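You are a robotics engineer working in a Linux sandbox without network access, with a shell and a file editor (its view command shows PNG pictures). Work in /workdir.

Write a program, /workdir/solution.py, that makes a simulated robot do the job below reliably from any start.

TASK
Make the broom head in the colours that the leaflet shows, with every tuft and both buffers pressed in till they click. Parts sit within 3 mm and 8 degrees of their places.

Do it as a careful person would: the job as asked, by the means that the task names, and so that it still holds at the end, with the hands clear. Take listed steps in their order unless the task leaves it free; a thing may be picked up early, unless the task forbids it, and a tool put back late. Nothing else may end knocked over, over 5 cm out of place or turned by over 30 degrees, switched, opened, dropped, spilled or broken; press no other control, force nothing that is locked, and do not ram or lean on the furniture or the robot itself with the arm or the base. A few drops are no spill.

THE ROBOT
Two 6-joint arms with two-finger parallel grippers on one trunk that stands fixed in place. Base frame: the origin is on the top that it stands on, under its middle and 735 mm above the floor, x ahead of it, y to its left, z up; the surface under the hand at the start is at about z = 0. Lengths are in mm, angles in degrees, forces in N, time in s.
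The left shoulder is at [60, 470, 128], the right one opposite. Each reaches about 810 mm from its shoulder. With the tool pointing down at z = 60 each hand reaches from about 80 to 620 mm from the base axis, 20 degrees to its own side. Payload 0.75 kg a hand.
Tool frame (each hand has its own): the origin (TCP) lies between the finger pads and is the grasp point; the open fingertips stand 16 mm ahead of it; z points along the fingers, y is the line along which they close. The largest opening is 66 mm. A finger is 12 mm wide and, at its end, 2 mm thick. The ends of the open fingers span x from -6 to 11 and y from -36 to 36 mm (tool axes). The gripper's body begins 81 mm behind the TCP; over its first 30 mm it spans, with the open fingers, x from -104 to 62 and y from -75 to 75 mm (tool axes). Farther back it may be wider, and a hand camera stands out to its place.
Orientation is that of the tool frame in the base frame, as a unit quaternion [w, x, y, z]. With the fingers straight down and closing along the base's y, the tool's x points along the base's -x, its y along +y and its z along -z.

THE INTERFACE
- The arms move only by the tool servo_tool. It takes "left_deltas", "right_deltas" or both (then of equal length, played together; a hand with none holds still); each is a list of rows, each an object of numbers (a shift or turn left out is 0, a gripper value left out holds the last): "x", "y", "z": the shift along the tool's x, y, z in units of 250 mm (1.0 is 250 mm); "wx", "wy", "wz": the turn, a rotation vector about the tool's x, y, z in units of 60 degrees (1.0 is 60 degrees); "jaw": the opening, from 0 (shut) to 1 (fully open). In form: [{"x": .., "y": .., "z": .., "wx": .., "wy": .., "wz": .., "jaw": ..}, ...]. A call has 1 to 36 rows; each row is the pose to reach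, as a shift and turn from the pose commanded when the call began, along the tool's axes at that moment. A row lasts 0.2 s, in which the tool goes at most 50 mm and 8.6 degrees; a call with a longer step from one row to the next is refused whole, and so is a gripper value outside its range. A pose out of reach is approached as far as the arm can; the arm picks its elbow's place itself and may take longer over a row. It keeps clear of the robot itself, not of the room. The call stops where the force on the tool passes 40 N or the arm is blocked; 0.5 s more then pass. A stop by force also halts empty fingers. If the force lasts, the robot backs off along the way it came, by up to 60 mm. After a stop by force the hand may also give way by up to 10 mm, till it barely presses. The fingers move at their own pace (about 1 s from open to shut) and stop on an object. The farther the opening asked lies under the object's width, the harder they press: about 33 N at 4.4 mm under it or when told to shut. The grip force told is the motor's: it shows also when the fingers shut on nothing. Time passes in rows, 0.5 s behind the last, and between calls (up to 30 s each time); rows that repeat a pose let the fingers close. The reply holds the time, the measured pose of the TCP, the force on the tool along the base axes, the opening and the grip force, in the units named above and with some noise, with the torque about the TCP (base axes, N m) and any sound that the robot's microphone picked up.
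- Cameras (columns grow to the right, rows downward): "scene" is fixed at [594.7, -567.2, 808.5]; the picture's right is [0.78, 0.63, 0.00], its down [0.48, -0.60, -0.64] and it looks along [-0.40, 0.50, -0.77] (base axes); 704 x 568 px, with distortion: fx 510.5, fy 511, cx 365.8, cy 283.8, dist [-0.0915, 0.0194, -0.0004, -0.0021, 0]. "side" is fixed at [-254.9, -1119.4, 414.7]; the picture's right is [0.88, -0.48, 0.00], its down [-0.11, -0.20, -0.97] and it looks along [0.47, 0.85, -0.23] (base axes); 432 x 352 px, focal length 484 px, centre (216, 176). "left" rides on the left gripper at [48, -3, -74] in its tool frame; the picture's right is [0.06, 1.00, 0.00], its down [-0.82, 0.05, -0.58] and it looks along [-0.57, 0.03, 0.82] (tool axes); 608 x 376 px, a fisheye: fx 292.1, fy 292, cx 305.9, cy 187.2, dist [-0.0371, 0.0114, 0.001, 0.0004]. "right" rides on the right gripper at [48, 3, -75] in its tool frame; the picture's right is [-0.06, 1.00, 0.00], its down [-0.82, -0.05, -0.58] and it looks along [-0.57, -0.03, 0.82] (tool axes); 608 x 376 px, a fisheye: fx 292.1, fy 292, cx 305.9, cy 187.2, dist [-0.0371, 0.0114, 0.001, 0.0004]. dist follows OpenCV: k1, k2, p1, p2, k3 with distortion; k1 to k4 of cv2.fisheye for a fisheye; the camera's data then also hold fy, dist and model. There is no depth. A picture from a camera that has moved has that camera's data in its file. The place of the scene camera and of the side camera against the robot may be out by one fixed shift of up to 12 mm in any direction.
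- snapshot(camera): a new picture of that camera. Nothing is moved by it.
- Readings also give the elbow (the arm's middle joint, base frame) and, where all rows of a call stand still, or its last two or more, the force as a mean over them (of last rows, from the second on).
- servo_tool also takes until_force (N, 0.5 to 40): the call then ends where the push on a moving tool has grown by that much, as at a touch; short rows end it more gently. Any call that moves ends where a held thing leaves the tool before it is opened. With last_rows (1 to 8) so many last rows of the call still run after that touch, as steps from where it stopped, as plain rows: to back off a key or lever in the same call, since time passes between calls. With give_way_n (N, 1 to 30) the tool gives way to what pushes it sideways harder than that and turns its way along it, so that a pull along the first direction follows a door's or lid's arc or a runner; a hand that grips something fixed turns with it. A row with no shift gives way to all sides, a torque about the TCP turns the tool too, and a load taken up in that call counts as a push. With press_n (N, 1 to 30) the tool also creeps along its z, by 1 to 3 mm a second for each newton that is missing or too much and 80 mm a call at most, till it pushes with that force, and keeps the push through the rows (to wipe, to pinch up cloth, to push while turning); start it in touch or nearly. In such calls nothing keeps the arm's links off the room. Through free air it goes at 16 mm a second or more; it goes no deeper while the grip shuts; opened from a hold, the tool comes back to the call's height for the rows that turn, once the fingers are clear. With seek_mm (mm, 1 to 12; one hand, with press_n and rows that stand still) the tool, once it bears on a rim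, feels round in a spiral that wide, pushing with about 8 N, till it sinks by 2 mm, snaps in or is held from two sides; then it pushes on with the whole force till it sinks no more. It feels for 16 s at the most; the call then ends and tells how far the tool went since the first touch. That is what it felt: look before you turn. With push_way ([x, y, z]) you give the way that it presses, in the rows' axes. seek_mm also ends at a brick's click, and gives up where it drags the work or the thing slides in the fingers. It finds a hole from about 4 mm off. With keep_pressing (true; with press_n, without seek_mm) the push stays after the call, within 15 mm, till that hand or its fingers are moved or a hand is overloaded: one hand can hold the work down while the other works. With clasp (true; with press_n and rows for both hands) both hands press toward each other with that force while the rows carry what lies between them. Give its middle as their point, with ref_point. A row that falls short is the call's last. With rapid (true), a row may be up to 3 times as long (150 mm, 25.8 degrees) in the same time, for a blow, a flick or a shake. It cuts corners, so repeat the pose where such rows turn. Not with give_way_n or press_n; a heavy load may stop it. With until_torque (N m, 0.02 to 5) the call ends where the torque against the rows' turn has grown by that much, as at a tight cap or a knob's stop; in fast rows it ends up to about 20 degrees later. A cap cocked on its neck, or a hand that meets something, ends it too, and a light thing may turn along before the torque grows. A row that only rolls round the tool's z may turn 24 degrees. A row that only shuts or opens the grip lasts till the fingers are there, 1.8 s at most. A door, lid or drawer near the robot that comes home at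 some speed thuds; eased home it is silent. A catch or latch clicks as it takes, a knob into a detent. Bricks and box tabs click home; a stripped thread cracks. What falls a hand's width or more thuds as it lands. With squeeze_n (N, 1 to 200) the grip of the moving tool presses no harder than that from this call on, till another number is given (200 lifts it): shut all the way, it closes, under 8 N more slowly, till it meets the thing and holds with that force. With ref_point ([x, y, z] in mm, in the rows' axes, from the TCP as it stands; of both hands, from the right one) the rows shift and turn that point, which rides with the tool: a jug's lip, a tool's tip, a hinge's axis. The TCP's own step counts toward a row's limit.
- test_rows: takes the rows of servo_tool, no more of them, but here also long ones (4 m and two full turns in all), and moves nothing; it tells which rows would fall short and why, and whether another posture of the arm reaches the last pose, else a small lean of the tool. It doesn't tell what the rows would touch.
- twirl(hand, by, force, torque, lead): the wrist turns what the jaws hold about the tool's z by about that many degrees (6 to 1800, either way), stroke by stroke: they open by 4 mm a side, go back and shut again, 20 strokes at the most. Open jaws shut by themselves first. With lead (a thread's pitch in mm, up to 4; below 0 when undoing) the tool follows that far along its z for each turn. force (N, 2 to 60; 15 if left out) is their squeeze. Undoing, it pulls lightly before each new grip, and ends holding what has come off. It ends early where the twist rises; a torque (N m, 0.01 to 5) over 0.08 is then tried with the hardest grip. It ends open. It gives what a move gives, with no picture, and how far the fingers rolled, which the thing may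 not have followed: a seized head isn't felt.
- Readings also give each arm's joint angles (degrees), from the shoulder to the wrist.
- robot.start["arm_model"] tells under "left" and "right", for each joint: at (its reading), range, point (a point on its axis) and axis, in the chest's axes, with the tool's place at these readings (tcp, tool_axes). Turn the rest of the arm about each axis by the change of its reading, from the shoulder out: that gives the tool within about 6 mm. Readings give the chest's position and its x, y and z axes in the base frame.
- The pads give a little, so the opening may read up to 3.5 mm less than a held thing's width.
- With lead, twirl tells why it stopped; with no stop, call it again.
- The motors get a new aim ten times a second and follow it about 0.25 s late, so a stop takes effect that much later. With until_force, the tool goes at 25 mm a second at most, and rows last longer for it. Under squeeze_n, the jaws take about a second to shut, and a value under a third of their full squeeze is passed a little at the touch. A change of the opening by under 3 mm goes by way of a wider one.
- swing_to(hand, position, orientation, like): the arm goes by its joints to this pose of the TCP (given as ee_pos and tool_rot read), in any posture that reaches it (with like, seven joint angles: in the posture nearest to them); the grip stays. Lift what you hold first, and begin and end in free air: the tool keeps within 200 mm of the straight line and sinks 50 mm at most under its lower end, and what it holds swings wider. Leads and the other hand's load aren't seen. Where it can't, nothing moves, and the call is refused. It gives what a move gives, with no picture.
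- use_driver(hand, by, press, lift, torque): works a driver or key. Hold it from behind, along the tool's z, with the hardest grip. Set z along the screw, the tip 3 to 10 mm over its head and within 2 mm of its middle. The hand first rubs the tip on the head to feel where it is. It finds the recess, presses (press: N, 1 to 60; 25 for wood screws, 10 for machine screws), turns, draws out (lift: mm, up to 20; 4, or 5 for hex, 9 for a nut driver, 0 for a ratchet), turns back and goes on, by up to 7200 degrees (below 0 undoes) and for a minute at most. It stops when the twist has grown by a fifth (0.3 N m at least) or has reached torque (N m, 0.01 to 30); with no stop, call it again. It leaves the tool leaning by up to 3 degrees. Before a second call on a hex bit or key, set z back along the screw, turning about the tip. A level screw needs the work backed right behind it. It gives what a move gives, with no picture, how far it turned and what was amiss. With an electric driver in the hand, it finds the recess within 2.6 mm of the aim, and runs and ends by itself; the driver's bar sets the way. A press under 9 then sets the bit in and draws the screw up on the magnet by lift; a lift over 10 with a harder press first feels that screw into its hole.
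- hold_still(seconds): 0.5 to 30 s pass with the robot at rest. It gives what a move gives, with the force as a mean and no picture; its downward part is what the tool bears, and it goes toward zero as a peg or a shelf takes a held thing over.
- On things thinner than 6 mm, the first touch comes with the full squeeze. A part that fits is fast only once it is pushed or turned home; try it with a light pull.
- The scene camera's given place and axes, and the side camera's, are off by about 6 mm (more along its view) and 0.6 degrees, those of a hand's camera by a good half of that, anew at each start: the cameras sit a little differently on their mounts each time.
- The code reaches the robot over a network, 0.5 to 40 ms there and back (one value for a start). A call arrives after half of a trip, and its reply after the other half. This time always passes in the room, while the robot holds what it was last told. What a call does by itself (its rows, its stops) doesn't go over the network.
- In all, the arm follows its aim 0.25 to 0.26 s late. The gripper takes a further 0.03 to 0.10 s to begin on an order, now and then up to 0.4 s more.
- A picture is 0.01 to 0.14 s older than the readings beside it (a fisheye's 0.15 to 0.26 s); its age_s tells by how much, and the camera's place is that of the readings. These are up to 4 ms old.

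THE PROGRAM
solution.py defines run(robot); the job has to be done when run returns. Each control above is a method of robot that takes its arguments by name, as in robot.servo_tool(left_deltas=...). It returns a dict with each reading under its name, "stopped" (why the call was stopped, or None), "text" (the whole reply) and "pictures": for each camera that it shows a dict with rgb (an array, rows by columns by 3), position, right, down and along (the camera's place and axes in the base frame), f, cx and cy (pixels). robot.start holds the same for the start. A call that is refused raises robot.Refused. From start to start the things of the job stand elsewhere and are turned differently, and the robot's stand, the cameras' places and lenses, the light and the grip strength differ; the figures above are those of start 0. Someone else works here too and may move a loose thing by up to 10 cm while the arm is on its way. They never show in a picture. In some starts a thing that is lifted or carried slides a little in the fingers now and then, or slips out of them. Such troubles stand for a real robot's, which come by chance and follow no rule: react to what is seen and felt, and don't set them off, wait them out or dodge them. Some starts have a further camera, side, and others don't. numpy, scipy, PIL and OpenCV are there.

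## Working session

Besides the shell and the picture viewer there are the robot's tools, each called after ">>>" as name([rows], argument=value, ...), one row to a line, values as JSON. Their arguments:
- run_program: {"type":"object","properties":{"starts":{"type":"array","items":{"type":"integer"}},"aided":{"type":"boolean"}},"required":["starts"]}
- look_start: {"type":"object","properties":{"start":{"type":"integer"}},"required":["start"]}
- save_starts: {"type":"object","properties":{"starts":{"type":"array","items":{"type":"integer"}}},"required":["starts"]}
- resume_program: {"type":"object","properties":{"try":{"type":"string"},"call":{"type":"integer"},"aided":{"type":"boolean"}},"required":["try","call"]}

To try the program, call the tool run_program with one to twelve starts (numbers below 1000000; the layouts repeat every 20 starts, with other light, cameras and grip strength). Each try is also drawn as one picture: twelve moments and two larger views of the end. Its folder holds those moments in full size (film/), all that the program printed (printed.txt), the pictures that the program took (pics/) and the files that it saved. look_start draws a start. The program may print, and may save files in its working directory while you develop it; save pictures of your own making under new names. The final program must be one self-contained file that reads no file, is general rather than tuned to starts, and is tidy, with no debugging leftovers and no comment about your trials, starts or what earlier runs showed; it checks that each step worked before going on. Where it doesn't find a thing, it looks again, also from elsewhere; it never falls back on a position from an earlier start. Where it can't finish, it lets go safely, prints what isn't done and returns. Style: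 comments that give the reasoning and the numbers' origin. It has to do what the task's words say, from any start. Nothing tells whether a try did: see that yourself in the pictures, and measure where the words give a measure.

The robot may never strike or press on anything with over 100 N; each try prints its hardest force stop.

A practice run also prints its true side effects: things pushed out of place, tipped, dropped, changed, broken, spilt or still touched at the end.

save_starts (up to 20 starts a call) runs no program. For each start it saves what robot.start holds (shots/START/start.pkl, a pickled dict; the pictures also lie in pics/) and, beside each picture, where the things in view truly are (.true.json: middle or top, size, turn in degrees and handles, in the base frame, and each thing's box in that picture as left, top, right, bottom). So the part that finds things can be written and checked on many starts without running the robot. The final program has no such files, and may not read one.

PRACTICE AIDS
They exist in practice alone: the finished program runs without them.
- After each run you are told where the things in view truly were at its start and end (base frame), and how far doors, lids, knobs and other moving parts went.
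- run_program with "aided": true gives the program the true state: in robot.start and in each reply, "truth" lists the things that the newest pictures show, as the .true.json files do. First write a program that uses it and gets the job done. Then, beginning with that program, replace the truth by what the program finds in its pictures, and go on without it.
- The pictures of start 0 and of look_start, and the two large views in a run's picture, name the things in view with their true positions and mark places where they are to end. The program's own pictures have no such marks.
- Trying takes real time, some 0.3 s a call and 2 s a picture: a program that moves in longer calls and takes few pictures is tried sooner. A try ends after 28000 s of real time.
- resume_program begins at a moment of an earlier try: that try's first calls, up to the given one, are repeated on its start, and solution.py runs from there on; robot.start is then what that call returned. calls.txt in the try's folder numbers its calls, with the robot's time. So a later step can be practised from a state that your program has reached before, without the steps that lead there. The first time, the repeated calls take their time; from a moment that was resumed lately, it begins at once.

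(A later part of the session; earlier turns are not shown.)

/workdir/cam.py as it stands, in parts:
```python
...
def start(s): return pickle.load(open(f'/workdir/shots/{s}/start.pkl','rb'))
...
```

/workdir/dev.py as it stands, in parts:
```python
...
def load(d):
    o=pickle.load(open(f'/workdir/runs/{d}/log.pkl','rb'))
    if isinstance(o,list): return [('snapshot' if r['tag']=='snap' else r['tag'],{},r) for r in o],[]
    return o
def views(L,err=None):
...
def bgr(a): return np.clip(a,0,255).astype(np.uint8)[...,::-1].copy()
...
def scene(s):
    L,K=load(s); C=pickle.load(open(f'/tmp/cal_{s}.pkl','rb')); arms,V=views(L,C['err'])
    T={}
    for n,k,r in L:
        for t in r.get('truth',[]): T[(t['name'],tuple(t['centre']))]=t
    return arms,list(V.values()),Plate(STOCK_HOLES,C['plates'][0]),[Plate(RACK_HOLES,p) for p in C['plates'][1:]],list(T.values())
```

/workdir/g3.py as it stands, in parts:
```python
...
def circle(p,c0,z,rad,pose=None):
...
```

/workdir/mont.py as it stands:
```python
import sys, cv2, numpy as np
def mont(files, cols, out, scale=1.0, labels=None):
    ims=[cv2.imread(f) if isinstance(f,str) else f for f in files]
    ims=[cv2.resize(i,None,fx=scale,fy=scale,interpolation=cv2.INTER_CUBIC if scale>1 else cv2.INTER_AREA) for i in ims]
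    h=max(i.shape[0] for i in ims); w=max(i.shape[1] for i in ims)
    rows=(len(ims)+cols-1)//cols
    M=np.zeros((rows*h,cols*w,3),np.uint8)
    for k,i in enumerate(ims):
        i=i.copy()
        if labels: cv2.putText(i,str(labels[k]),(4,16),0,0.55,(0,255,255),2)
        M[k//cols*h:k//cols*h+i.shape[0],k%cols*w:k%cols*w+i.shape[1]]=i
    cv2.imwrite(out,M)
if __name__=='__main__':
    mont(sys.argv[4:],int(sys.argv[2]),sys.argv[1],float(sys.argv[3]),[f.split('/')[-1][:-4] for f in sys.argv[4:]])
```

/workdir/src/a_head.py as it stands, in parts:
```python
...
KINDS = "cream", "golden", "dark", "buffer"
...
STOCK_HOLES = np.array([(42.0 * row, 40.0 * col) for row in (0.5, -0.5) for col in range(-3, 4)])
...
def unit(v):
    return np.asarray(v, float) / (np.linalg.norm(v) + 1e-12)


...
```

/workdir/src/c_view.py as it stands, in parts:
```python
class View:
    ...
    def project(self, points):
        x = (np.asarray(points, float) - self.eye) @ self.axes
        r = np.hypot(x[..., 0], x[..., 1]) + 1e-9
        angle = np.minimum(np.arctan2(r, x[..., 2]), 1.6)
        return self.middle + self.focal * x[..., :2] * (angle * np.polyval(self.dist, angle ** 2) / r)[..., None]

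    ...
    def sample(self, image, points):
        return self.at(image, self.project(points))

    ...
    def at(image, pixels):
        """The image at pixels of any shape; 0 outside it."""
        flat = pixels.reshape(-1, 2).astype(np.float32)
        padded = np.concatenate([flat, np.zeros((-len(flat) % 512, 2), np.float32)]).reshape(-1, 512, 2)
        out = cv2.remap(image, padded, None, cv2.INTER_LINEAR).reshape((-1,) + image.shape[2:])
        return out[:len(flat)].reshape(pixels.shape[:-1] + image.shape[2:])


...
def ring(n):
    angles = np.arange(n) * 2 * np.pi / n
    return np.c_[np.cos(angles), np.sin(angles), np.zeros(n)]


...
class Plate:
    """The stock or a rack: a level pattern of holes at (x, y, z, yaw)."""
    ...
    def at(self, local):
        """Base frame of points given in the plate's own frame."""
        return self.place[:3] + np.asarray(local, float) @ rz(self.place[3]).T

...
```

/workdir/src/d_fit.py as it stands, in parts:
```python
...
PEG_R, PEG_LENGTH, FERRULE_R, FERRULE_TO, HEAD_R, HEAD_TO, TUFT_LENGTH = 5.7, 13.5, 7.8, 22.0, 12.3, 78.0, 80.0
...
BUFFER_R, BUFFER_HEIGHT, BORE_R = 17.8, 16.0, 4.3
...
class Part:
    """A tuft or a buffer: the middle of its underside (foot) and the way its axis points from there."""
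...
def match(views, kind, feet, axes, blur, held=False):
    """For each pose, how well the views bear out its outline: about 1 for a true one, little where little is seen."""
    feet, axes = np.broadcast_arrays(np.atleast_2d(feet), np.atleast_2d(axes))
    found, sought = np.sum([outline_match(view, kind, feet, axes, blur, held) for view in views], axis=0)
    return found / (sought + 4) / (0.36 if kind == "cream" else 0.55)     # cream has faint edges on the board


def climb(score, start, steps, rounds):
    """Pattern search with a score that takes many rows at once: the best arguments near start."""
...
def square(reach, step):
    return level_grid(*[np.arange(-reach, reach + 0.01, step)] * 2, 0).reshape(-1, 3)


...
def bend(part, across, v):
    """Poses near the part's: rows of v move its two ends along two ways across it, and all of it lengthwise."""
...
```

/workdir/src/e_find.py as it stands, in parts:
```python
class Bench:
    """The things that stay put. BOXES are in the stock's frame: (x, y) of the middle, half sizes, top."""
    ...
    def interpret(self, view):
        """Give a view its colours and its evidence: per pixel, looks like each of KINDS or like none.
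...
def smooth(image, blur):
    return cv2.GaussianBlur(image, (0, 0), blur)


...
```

View /workdir/v/a.png

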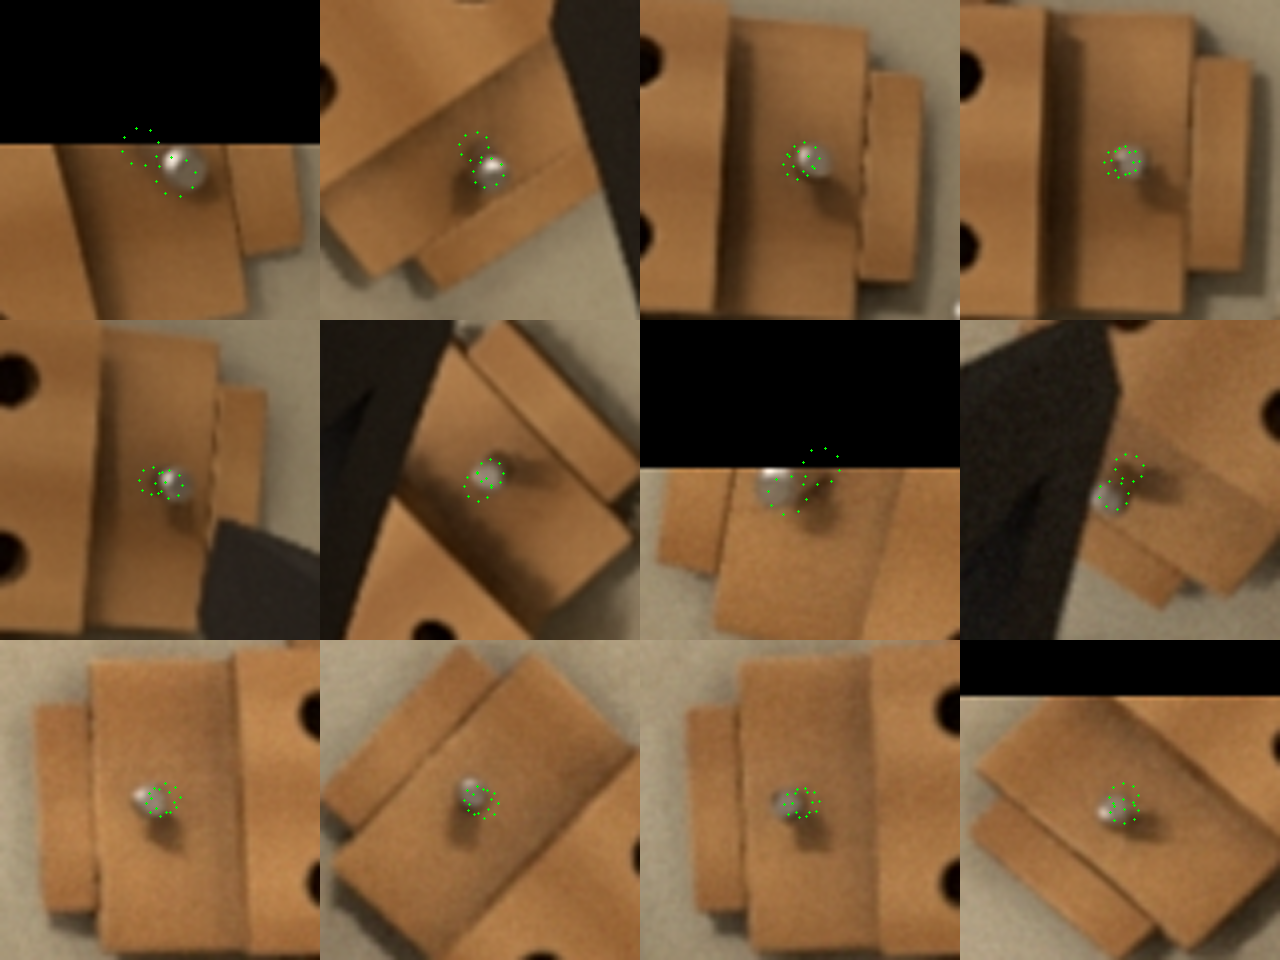

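```bash
cd /workdir && cat > p2.py <<'E'
from dev import *
from scipy.optimize import minimize
for s in (1,2,3,5,8,9):
  arms,V,st,racks,T=scene(f'009_start{s}')
  for side in (1,-1):
    c=st.at([0,161*side,-2])
    vs=sorted([v for v in V if v.sample(v.clear,c+ring(8)*8).min()>.9],key=lambda v:np.linalg.norm(v.eye-c))[:9]
    H=[smooth(np.log(v.rgb[...,2]+10)-np.log(v.rgb[...,0]+10),.5) for v in vs]
    def f(x):
        p=st.at(x[:3]); tot=0
        for v,h in zip(vs,H):
            d=unit(p-v.eye); a=unit(np.cross(d,[1,0,.1])); b=np.cross(d,a); r=ring(24)@np.array([a,b,d])
            tot+=np.minimum(v.sample(h,p+r*(x[3]-.6))-v.sample(h,p+r*(x[3]+.6)),.4).mean()
        return -tot/len(vs)
    x0=np.array([0,161*side,-2,3.5]); r=minimize(f,x0,method='Nelder-Mead',options=dict(initial_simplex=np.vstack([x0,x0+np.eye(4)*.8])))
    print(s,side,r.x+[0,0,36,0],round(r.fun,2))
E
python3 p2.py
```

```text
1 1 [ -0.19 162.48  33.05   3.78] -0.22
1 -1 [  -0.2  -163.43   32.74    3.56] -0.19
2 1 [ -0.11 162.56  32.8    3.99] -0.19
2 -1 [  -0.28 -163.42   32.55    3.57] -0.18
3 1 [ -0.09 162.51  33.21   4.09] -0.2
3 -1 [  -0.42 -163.56   32.52    3.69] -0.18
5 1 [ -0.24 162.42  33.33   3.74] -0.23
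5 -1 [  -0.34 -163.52   32.76    3.59] -0.2
8 1 [ -0.01 162.54  33.53   3.84] -0.2
8 -1 [  -0.46 -163.38   32.73    3.57] -0.18
9 1 [ -0.07 162.51  33.54   3.82] -0.22
9 -1 [  -0.22 -163.52   33.12    3.43] -0.21
```

```bash
cd /workdir && cat > p3.py <<'E'
from dev import *
ims=[]
for s in (1,3):
  arms,V,st,racks,T=scene(f'009_start{s}')
  P,sheet,pl=pickle.load(open(f'/tmp/parts{s}.pkl','rb'))
  for k,foot,ax in P:
    if k!='buffer': continue
    c=foot+[0,0,10]
    vs=sorted([v for v in V if v.sample(v.clear,c+ring(8)*20).min()>.9],key=lambda v:np.linalg.norm(v.eye-c))[:4]
    print([t for t in T if 'buffer' in t['name'] and np.linalg.norm(t['centre']-c)<20])
    for v in vs:
        u=v.project(c).round().astype(int); im=bgr(255*(v.rgb/200)**.6); im=cv2.copyMakeBorder(im,40,40,40,40,0)
        im=im[u[1]:u[1]+80,u[0]:u[0]+80]; im=cv2.resize(im,None,fx=3.5,fy=3.5,interpolation=cv2.INTER_CUBIC)
        ims.append(im)
mont(ims,4,'v/a.png')
E
python3 p3.py
```

```text
[{'name': 'rubber buffer', 'centre': [289.0, -270.0, 20.0], 'size': [36.0, 34.0, 16.0], 'yaw': -107.0, 'tilt': 0, 'foot_top_z': [12.0, 28.0]}]
[{'name': 'rubber buffer', 'centre': [374.0, -25.0, 20.0], 'size': [36.0, 34.0, 16.0], 'yaw': 46.0, 'tilt': 0, 'foot_top_z': [12.0, 28.0]}]
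[{'name': 'rubber buffer', 'centre': [273.0, -189.0, 20.0], 'size': [36.0, 34.0, 16.0], 'yaw': -20.0, 'tilt': 0, 'foot_top_z': [12.0, 28.0]}]
[{'name': 'rubber buffer', 'centre': [414.0, 154.0, 20.0], 'size': [36.0, 34.0, 16.0], 'yaw': -115.0, 'tilt': 0, 'foot_top_z': [12.0, 28.0]}]
```

View /workdir/v/a.png

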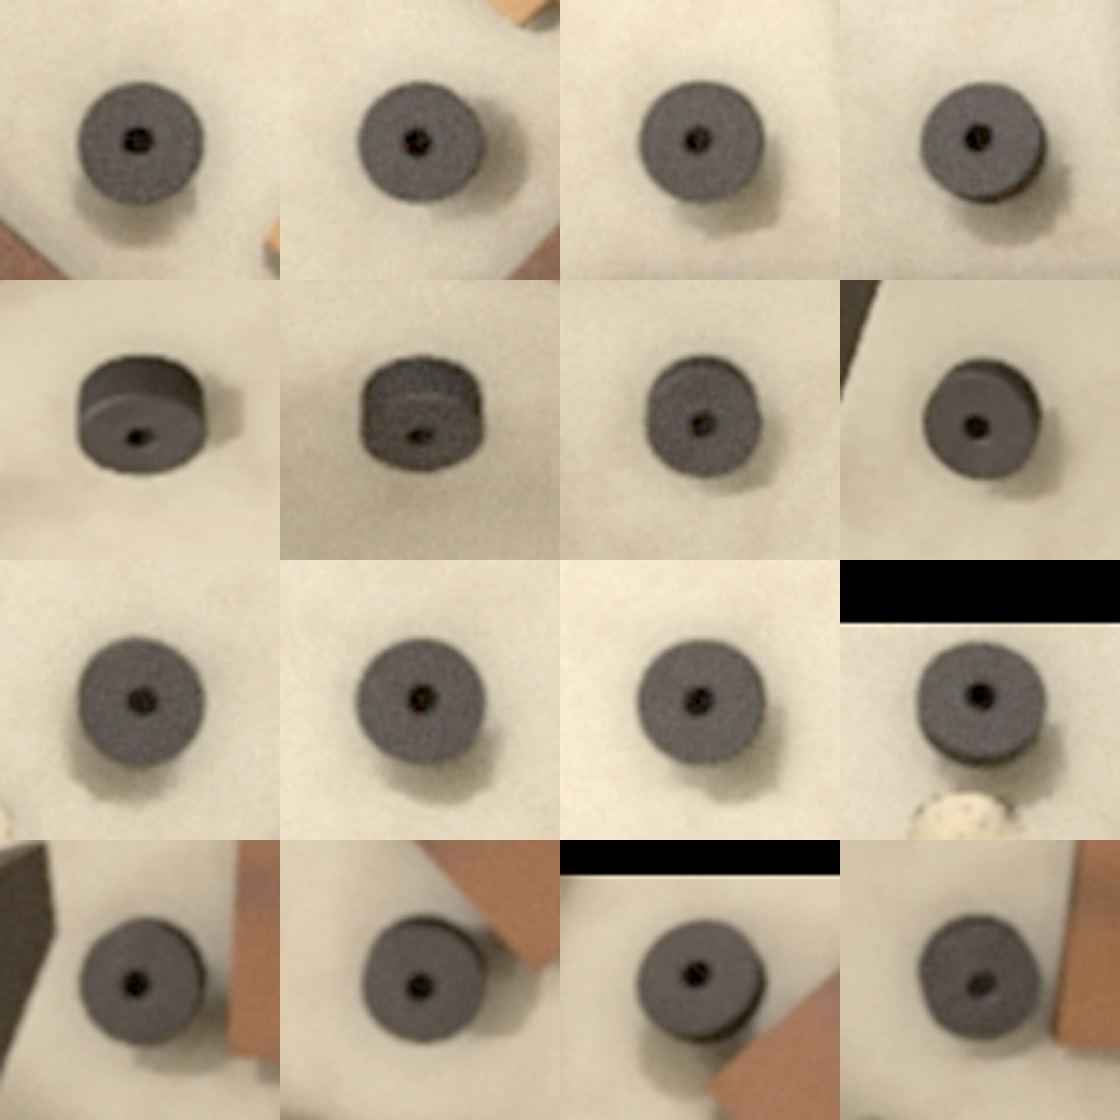

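```bash
cd /workdir
python3 - <<'E'
import pickle,numpy as np
s=pickle.load(open('/workdir/shots/0/start.pkl','rb'))
for k,v in s['arm_model']['left'].items(): print(k,v)
print(s['arm_model']['right']['range'])
print([k for k in s]); print(s['text'][:1500] if 'text' in s else '')
from dev import *
L,K=load('005_start0')
print([(i,n) for i,(n,k,r) in enumerate(L) if n=='snapshot'])
for k in K: print(k[0],k[1],{a:(np.round(b,2) if not isinstance(b,(str,list)) else '') for a,b in k[2].items()})
print(L[60][2]['text'])
E
python3 - <<'E'
import cv2
a=cv2.imread('/workdir/shots/0/pics/000_side.png'); b=cv2.imread('/workdir/shots/3/pics/000_scene.png')
import numpy as np
f=lambda x:(255*(x/255.)**.55).astype(np.uint8)
a=cv2.resize(f(a),None,fx=2,fy=2,interpolation=cv2.INTER_CUBIC); b=cv2.resize(f(b[0:352,200:632]),None,fx=2,fy=2,interpolation=cv2.INTER_CUBIC)
cv2.imwrite('/workdir/v/a.png',np.hstack([a,b]))
E
```

```text
at [53.18, 25.0, 0.0, 50.68, 0.03, 105.6, 52.78]
range [[-175.0, 175.0], [-104.0, 70.0], [0.0, 0.0], [2.0, 178.0], [-175.0, 175.0], [-105.0, 126.0], [-175.0, 175.0]]
point [[60.0, 470.0, -48.0], [60.0, 470.0, 0.0], [60.0, 470.0, 0.0], [168.3, 325.3, 246.8], [284.5, 170.2, 296.2], [342.6, 92.6, 321.0], [341.1, 94.5, 216.2]]
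axis [[0.0, 0.0, -1.0], [0.8005, 0.5994, 0.0], [0.0, 0.0, 0.0], [0.8005, 0.5994, 0.0], [-0.5807, 0.7756, -0.2473], [0.8006, 0.5993, -0.0005], [0.0138, -0.0176, 0.9998]]
slides [False, False, False, False, False, False, False]
tcp [339.9, 96.1, 121.3]
tool_axes [[-0.9999, 0.0061, 0.0131], [0.0063, 0.9998, 0.0175], [-0.013, 0.0176, -0.9998]]
[[-175.0, 175.0], [-104.0, 70.0], [0.0, 0.0], [2.0, 178.0], [-175.0, 175.0], [-105.0, 126.0], [-175.0, 175.0]]
['stopped', 'text', 'time_s', 'left_ee_pos', 'left_tool_rot', 'left_contact_force', 'left_moment', 'left_finger_gap', 'left_grasp_force', 'left_joint angles', 'left_elbow', 'right_ee_pos', 'right_tool_rot', 'right_contact_force', 'right_moment', 'right_finger_gap', 'right_grasp_force', 'right_joint angles', 'right_elbow', 'chest position', 'chest axes', 'pictures', 'arm_model']
time_s: 0.0
left_ee_pos: [339.7, 96.3, 249.1]
left_tool_rot: [-0.007, 0.003, 1.0, 0.009]
left_contact_force: [0.4, -0.2, 0.0]
left_moment: [0.04, 0.04, -0.03]
left_finger_gap: 66.0
left_grasp_force: 0.2
left_joint angles: [53.2, 25.0, 0.0, 50.7, 0.0, 105.6, 52.8]
left_elbow: [167.9, 325.0, 375.0]
right_ee_pos: [317.4, -273.0, 290.3]
right_tool_rot: [-0.007, -0.002, 1.0, -0.006]
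right_contact_force: [-0.4, -0.4, -0.5]
right_moment: [0.01, -0.02, 0.04]
right_finger_gap: 66.0
right_grasp_force: 0.1
right_joint angles: [37.4, -5.0, 0.0, 83.9, 0.0, 102.2, 37.2]
right_elbow: [87.0, -449.9, 432.0]
chest position: [-0.0, 0.2, 128.0]
chest axes: [[1.0, 0.0004, 0.0], [-0.0004, 1.0, 0.0], [0.0, 0.0, 1.0]]
[(5, 'snapshot'), (8, 'snapshot'), (11, 'snapshot'), (14, 'snapshot'), (17, 'snapshot'), (20, 'snapshot'), (24, 'snapshot'), (27, 'snapshot'), (30, 'snapshot'), (33, 'snapshot'), (36, 'snapshot'), (39, 'snapshot'), (43, 'snapshot'), (49, 'snapshot'), (52, 'snapshot'), (55, 'snapshot'), (59, 'snapshot'), (68, 'snapshot'), (76, 'snapshot'), (88, 'snapshot'), (93, 'snapshot'), (96, 'snapshot'), (107, 'snapshot'), (119, 'snapshot'), (127, 'snapshot'), (139, 'snapshot'), (144, 'snapshot'), (147, 'snapshot'), (156, 'snapshot'), (168, 'snapshot'), (176, 'snapshot'), (188, 'snapshot'), (193, 'snapshot'), (196, 'snapshot'), (207, 'snapshot'), (219, 'snapshot'), (227, 'snapshot'), (239, 'snapshot'), (244, 'snapshot')]
40 cal {'err': '', 'plates': ''}
52 side {'tip': array([330.13, -62.96, 157.11]), 'axis': array([0.01, 0.04, 1.  ])}
55 side {'tip': array([330.13, -62.96, 157.11]), 'axis': array([0.01, 0.04, 1.  ])}
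59 held {'tip': array([16.86, -1.12, 67.07]), 'axis': array([-0.27,  0.01, -0.96])}
107 held {'tip': array([19.29, -0.67, 68.23]), 'axis': array([-0.23,  0.  , -0.97])}
156 held {'tip': array([16.03,  0.07, 67.74]), 'axis': array([-0.23, -0.01, -0.97])}
207 held {'tip': array([17.78, -0.56, 67.01]), 'axis': array([-0.23,  0.02, -0.97])}
time_s: 84.5
left_ee_pos: [302.5, 442.7, 278.4]
left_tool_rot: [-0.001, 0.004, 1.0, -0.015]
left_contact_force: [-1.7, -1.6, -1.5]
left_moment: [-0.03, -0.03, 0.03]
left_finger_gap: 66.0
left_grasp_force: 0.0
left_joint angles: [5.1, -21.0, 0.0, 101.7, 1.7, 99.3, 4.9]
left_elbow: [8.0, 475.0, 429.2]
right_ee_pos: [281.3, -39.4, 103.6]
right_tool_rot: [0.116, -0.353, 0.927, 0.041]
right_contact_force: [1.9, 3.0, -0.9]
right_moment: [0.03, -0.03, 0.02]
right_finger_gap: 20.5
right_grasp_force: 33.3
right_joint angles: [65.2, 19.1, 0.0, 89.3, -6.8, 58.8, 26.4]
right_elbow: [125.0, -330.1, 392.0]
right joints allow a turn about the tool's z of: [150.0, -200.0]
chest position: [-0.0, 0.2, 128.0]
chest axes: [[1.0, 0.0, 0.0], [0.0, 1.0, 0.0], [0.0, 0.0, 1.0]]
```

View /workdir/v/a.png

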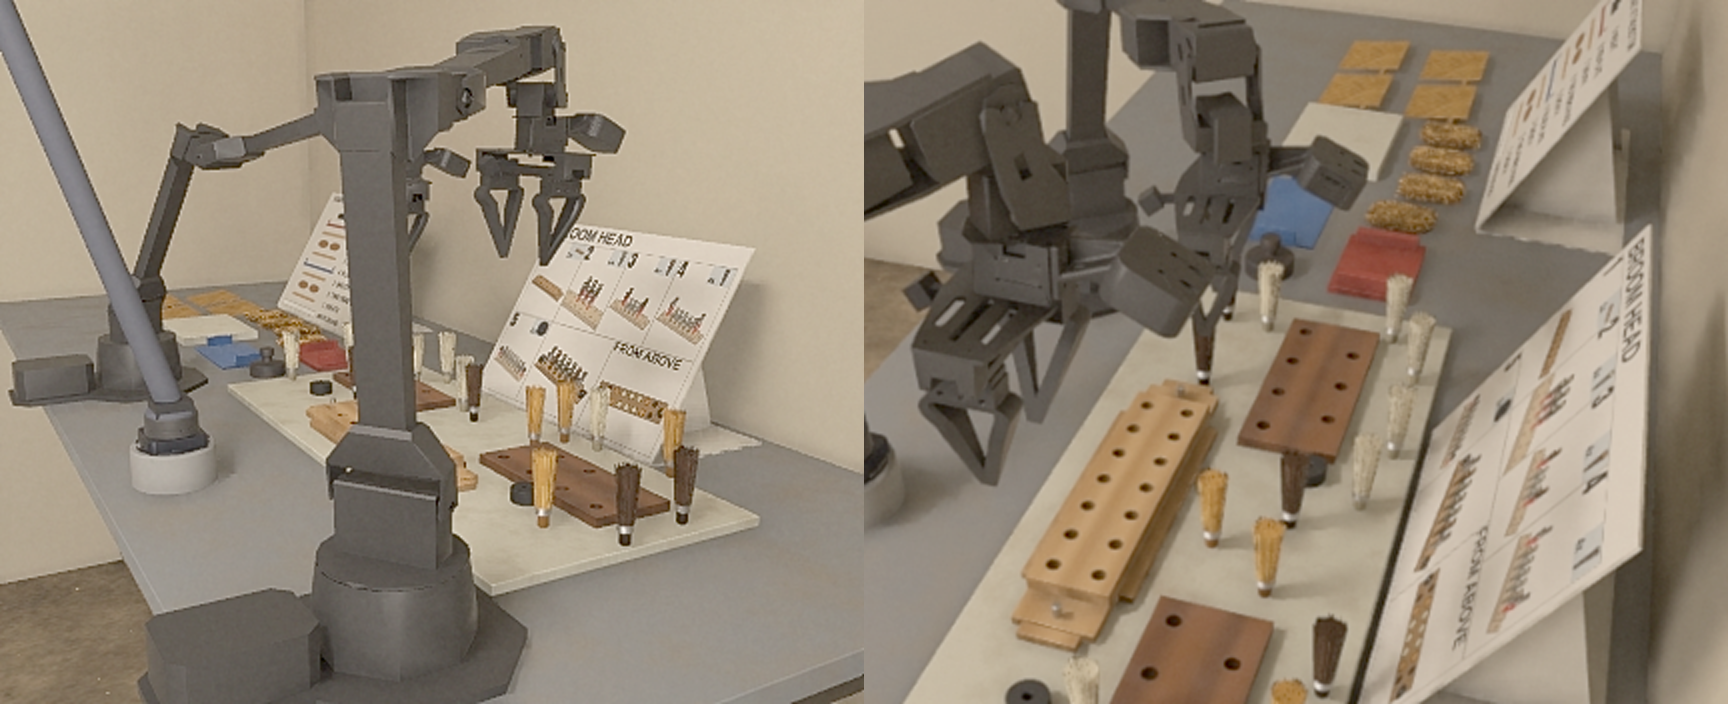

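```bash
cd /workdir && cat >> src/d_fit.py <<'E'


def fit_held(view, part, spread=1.0):
    """Move a part that is about there in the hand to where the view shows it, and give the match.

    The pads centre it between them, but it may lie farther in or out, pivot on them, and slide.
    """
    closing = view.tool[1][:, 1]
    across = np.array([np.cross(closing, part.axis), closing])
    expected = spread * np.array([5, 1.2, 9, 4, 4.0] if part.is_tuft else [5, 1.2, 6, 1.5, 3.0])

    def score(v, blur):
        return match([view], part.kind, *bend(part, across, v), blur, held=True) - 0.02 * np.sum((v / expected) ** 2, axis=1)

    v = np.zeros(5)
    for moved in ((0, 2), (0, 4), (2, 3), (0, 4)):      # two numbers at a time, each over twice what is expected
        trials = np.tile(v, (169, 1))
        trials[:, moved] += square(2, 1 / 3)[:, :2] * expected[list(moved)]
        v = trials[score(trials, 2.0).argmax()]
    for blur, step, rounds in ((1.6, 1.0, 1), (1.0, 0.5, 3)):
        v = climb(lambda v: score(v, blur), v, [step] * 5, rounds)
    (part.foot,), (part.axis,) = bend(part, across, v[None])
    return match([view], part.kind, part.foot, part.axis, 1.0, held=True)[0]
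E
cat > h1.py <<'E'
from dev import *
import time
L,K=load('005_start0'); C=K[0][2]
err=[np.r_[e,np.zeros(17-len(e))] for e in C['err']]
arms,V=views(L,err); st=Plate(STOCK_HOLES,C['plates'][0]); B=Bench(st,list(arms.values()))
def draw(v,p,im,k=1):
    a=unit(np.cross(p.axis,[1,0,.1])); b=np.cross(p.axis,a)
    for h,r in (((0,PEG_R),(PEG_LENGTH,FERRULE_R),(FERRULE_TO,FERRULE_R),(HEAD_TO,HEAD_R)) if p.is_tuft else ((0,BUFFER_R),(16,BUFFER_R),(16,BORE_R))):
        for u in v.project(p.at(h)+ring(20)@np.array([a,b,p.axis])*r): cv2.circle(im,tuple(((u+.5)*k-.5).round().astype(int).tolist()),1,(0,255,0),-1)
if __name__=='__main__':
  ims=[]
  for i,kind in ((59,'golden'),(68,'golden'),(107,'cream'),(119,'cream'),(156,'dark'),(168,'dark'),(207,'cream'),(219,'cream')):
    v=B.interpret(V[i]); p,ax=v.tool; a=np.array([-np.sin(np.radians(12)),0,-np.cos(np.radians(12))])
    best=None
    for kind in KINDS[:3]:
        part=Part(kind,p+ax@([2.5,0,0]-70*a),ax@a); t=time.time(); q=fit_held(v,part)
        print(i,kind,round(q,2),(part.foot-p)@ax,part.axis@ax,round(time.time()-t,2))
        if best is None or q>best[0]: best=q,part
    im=cv2.resize(bgr(255*(v.rgb/220)**.7),None,fx=2,fy=2,interpolation=cv2.INTER_CUBIC); draw(v,best[1],im,2); ims.append(im[100:600,430:800])
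  mont(ims,4,'v/a.png')
E
python3 h1.py
```

```text
59 cream 1.16 [16.42 -0.92 66.38] [-0.19  0.01 -0.98] 0.14
59 golden 1.05 [16.71 -1.28 67.82] [-0.23  0.03 -0.97] 0.09
59 dark 0.71 [16.17 -1.05 67.18] [-0.18  0.01 -0.98] 0.09
68 cream 1.22 [16.64 -0.86 68.68] [-0.23  0.02 -0.97] 0.18
68 golden 1.07 [16.71 -0.84 67.78] [-0.23  0.02 -0.97] 0.1
68 dark 0.71 [16.15 -0.31 67.59] [-0.19  0.   -0.98] 0.09
107 cream 1.17 [19.1  -0.73 68.43] [-0.19  0.01 -0.98] 0.13
107 golden 0.74 [19.06 -0.89 68.7 ] [-0.19  0.02 -0.98] 0.06
107 dark 0.97 [19.05 -0.89 68.31] [-0.18  0.02 -0.98] 0.06
119 cream 1.21 [18.69 -0.38 68.13] [-0.18  0.01 -0.98] 0.11
119 golden 0.78 [18.69 -0.38 68.13] [-0.18  0.01 -0.98] 0.06
119 dark 1.02 [18.77 -0.53 67.86] [-0.18  0.01 -0.98] 0.07
156 cream 1.15 [15.86  0.22 68.11] [-0.19 -0.01 -0.98] 0.16
156 golden 0.75 [16.05 -0.06 68.85] [-0.2  -0.   -0.98] 0.12
156 dark 0.89 [15.89  0.19 68.1 ] [-0.19 -0.   -0.98] 0.11
168 cream 1.12 [15.88  0.19 68.37] [-0.19 -0.   -0.98] 0.22
168 golden 0.74 [15.88  0.19 68.37] [-0.19 -0.   -0.98] 0.12
168 dark 0.92 [15.95  0.31 68.1 ] [-0.19 -0.   -0.98] 0.1
207 cream 1.18 [17.75 -0.48 68.4 ] [-0.21  0.01 -0.98] 0.27
207 golden 1.07 [17.92 -0.5  67.97] [-0.22  0.02 -0.98] 0.14
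207 dark 0.74 [17.91 -0.52 68.73] [-0.22  0.02 -0.97] 0.15
219 cream 1.22 [17.64 -0.47 68.17] [-0.2   0.01 -0.98] 0.26
219 golden 1.1 [18.14 -0.28 67.67] [-0.22  0.01 -0.97] 0.14
219 dark 0.77 [18.07 -0.46 69.24] [-0.23  0.01 -0.97] 0.16
```

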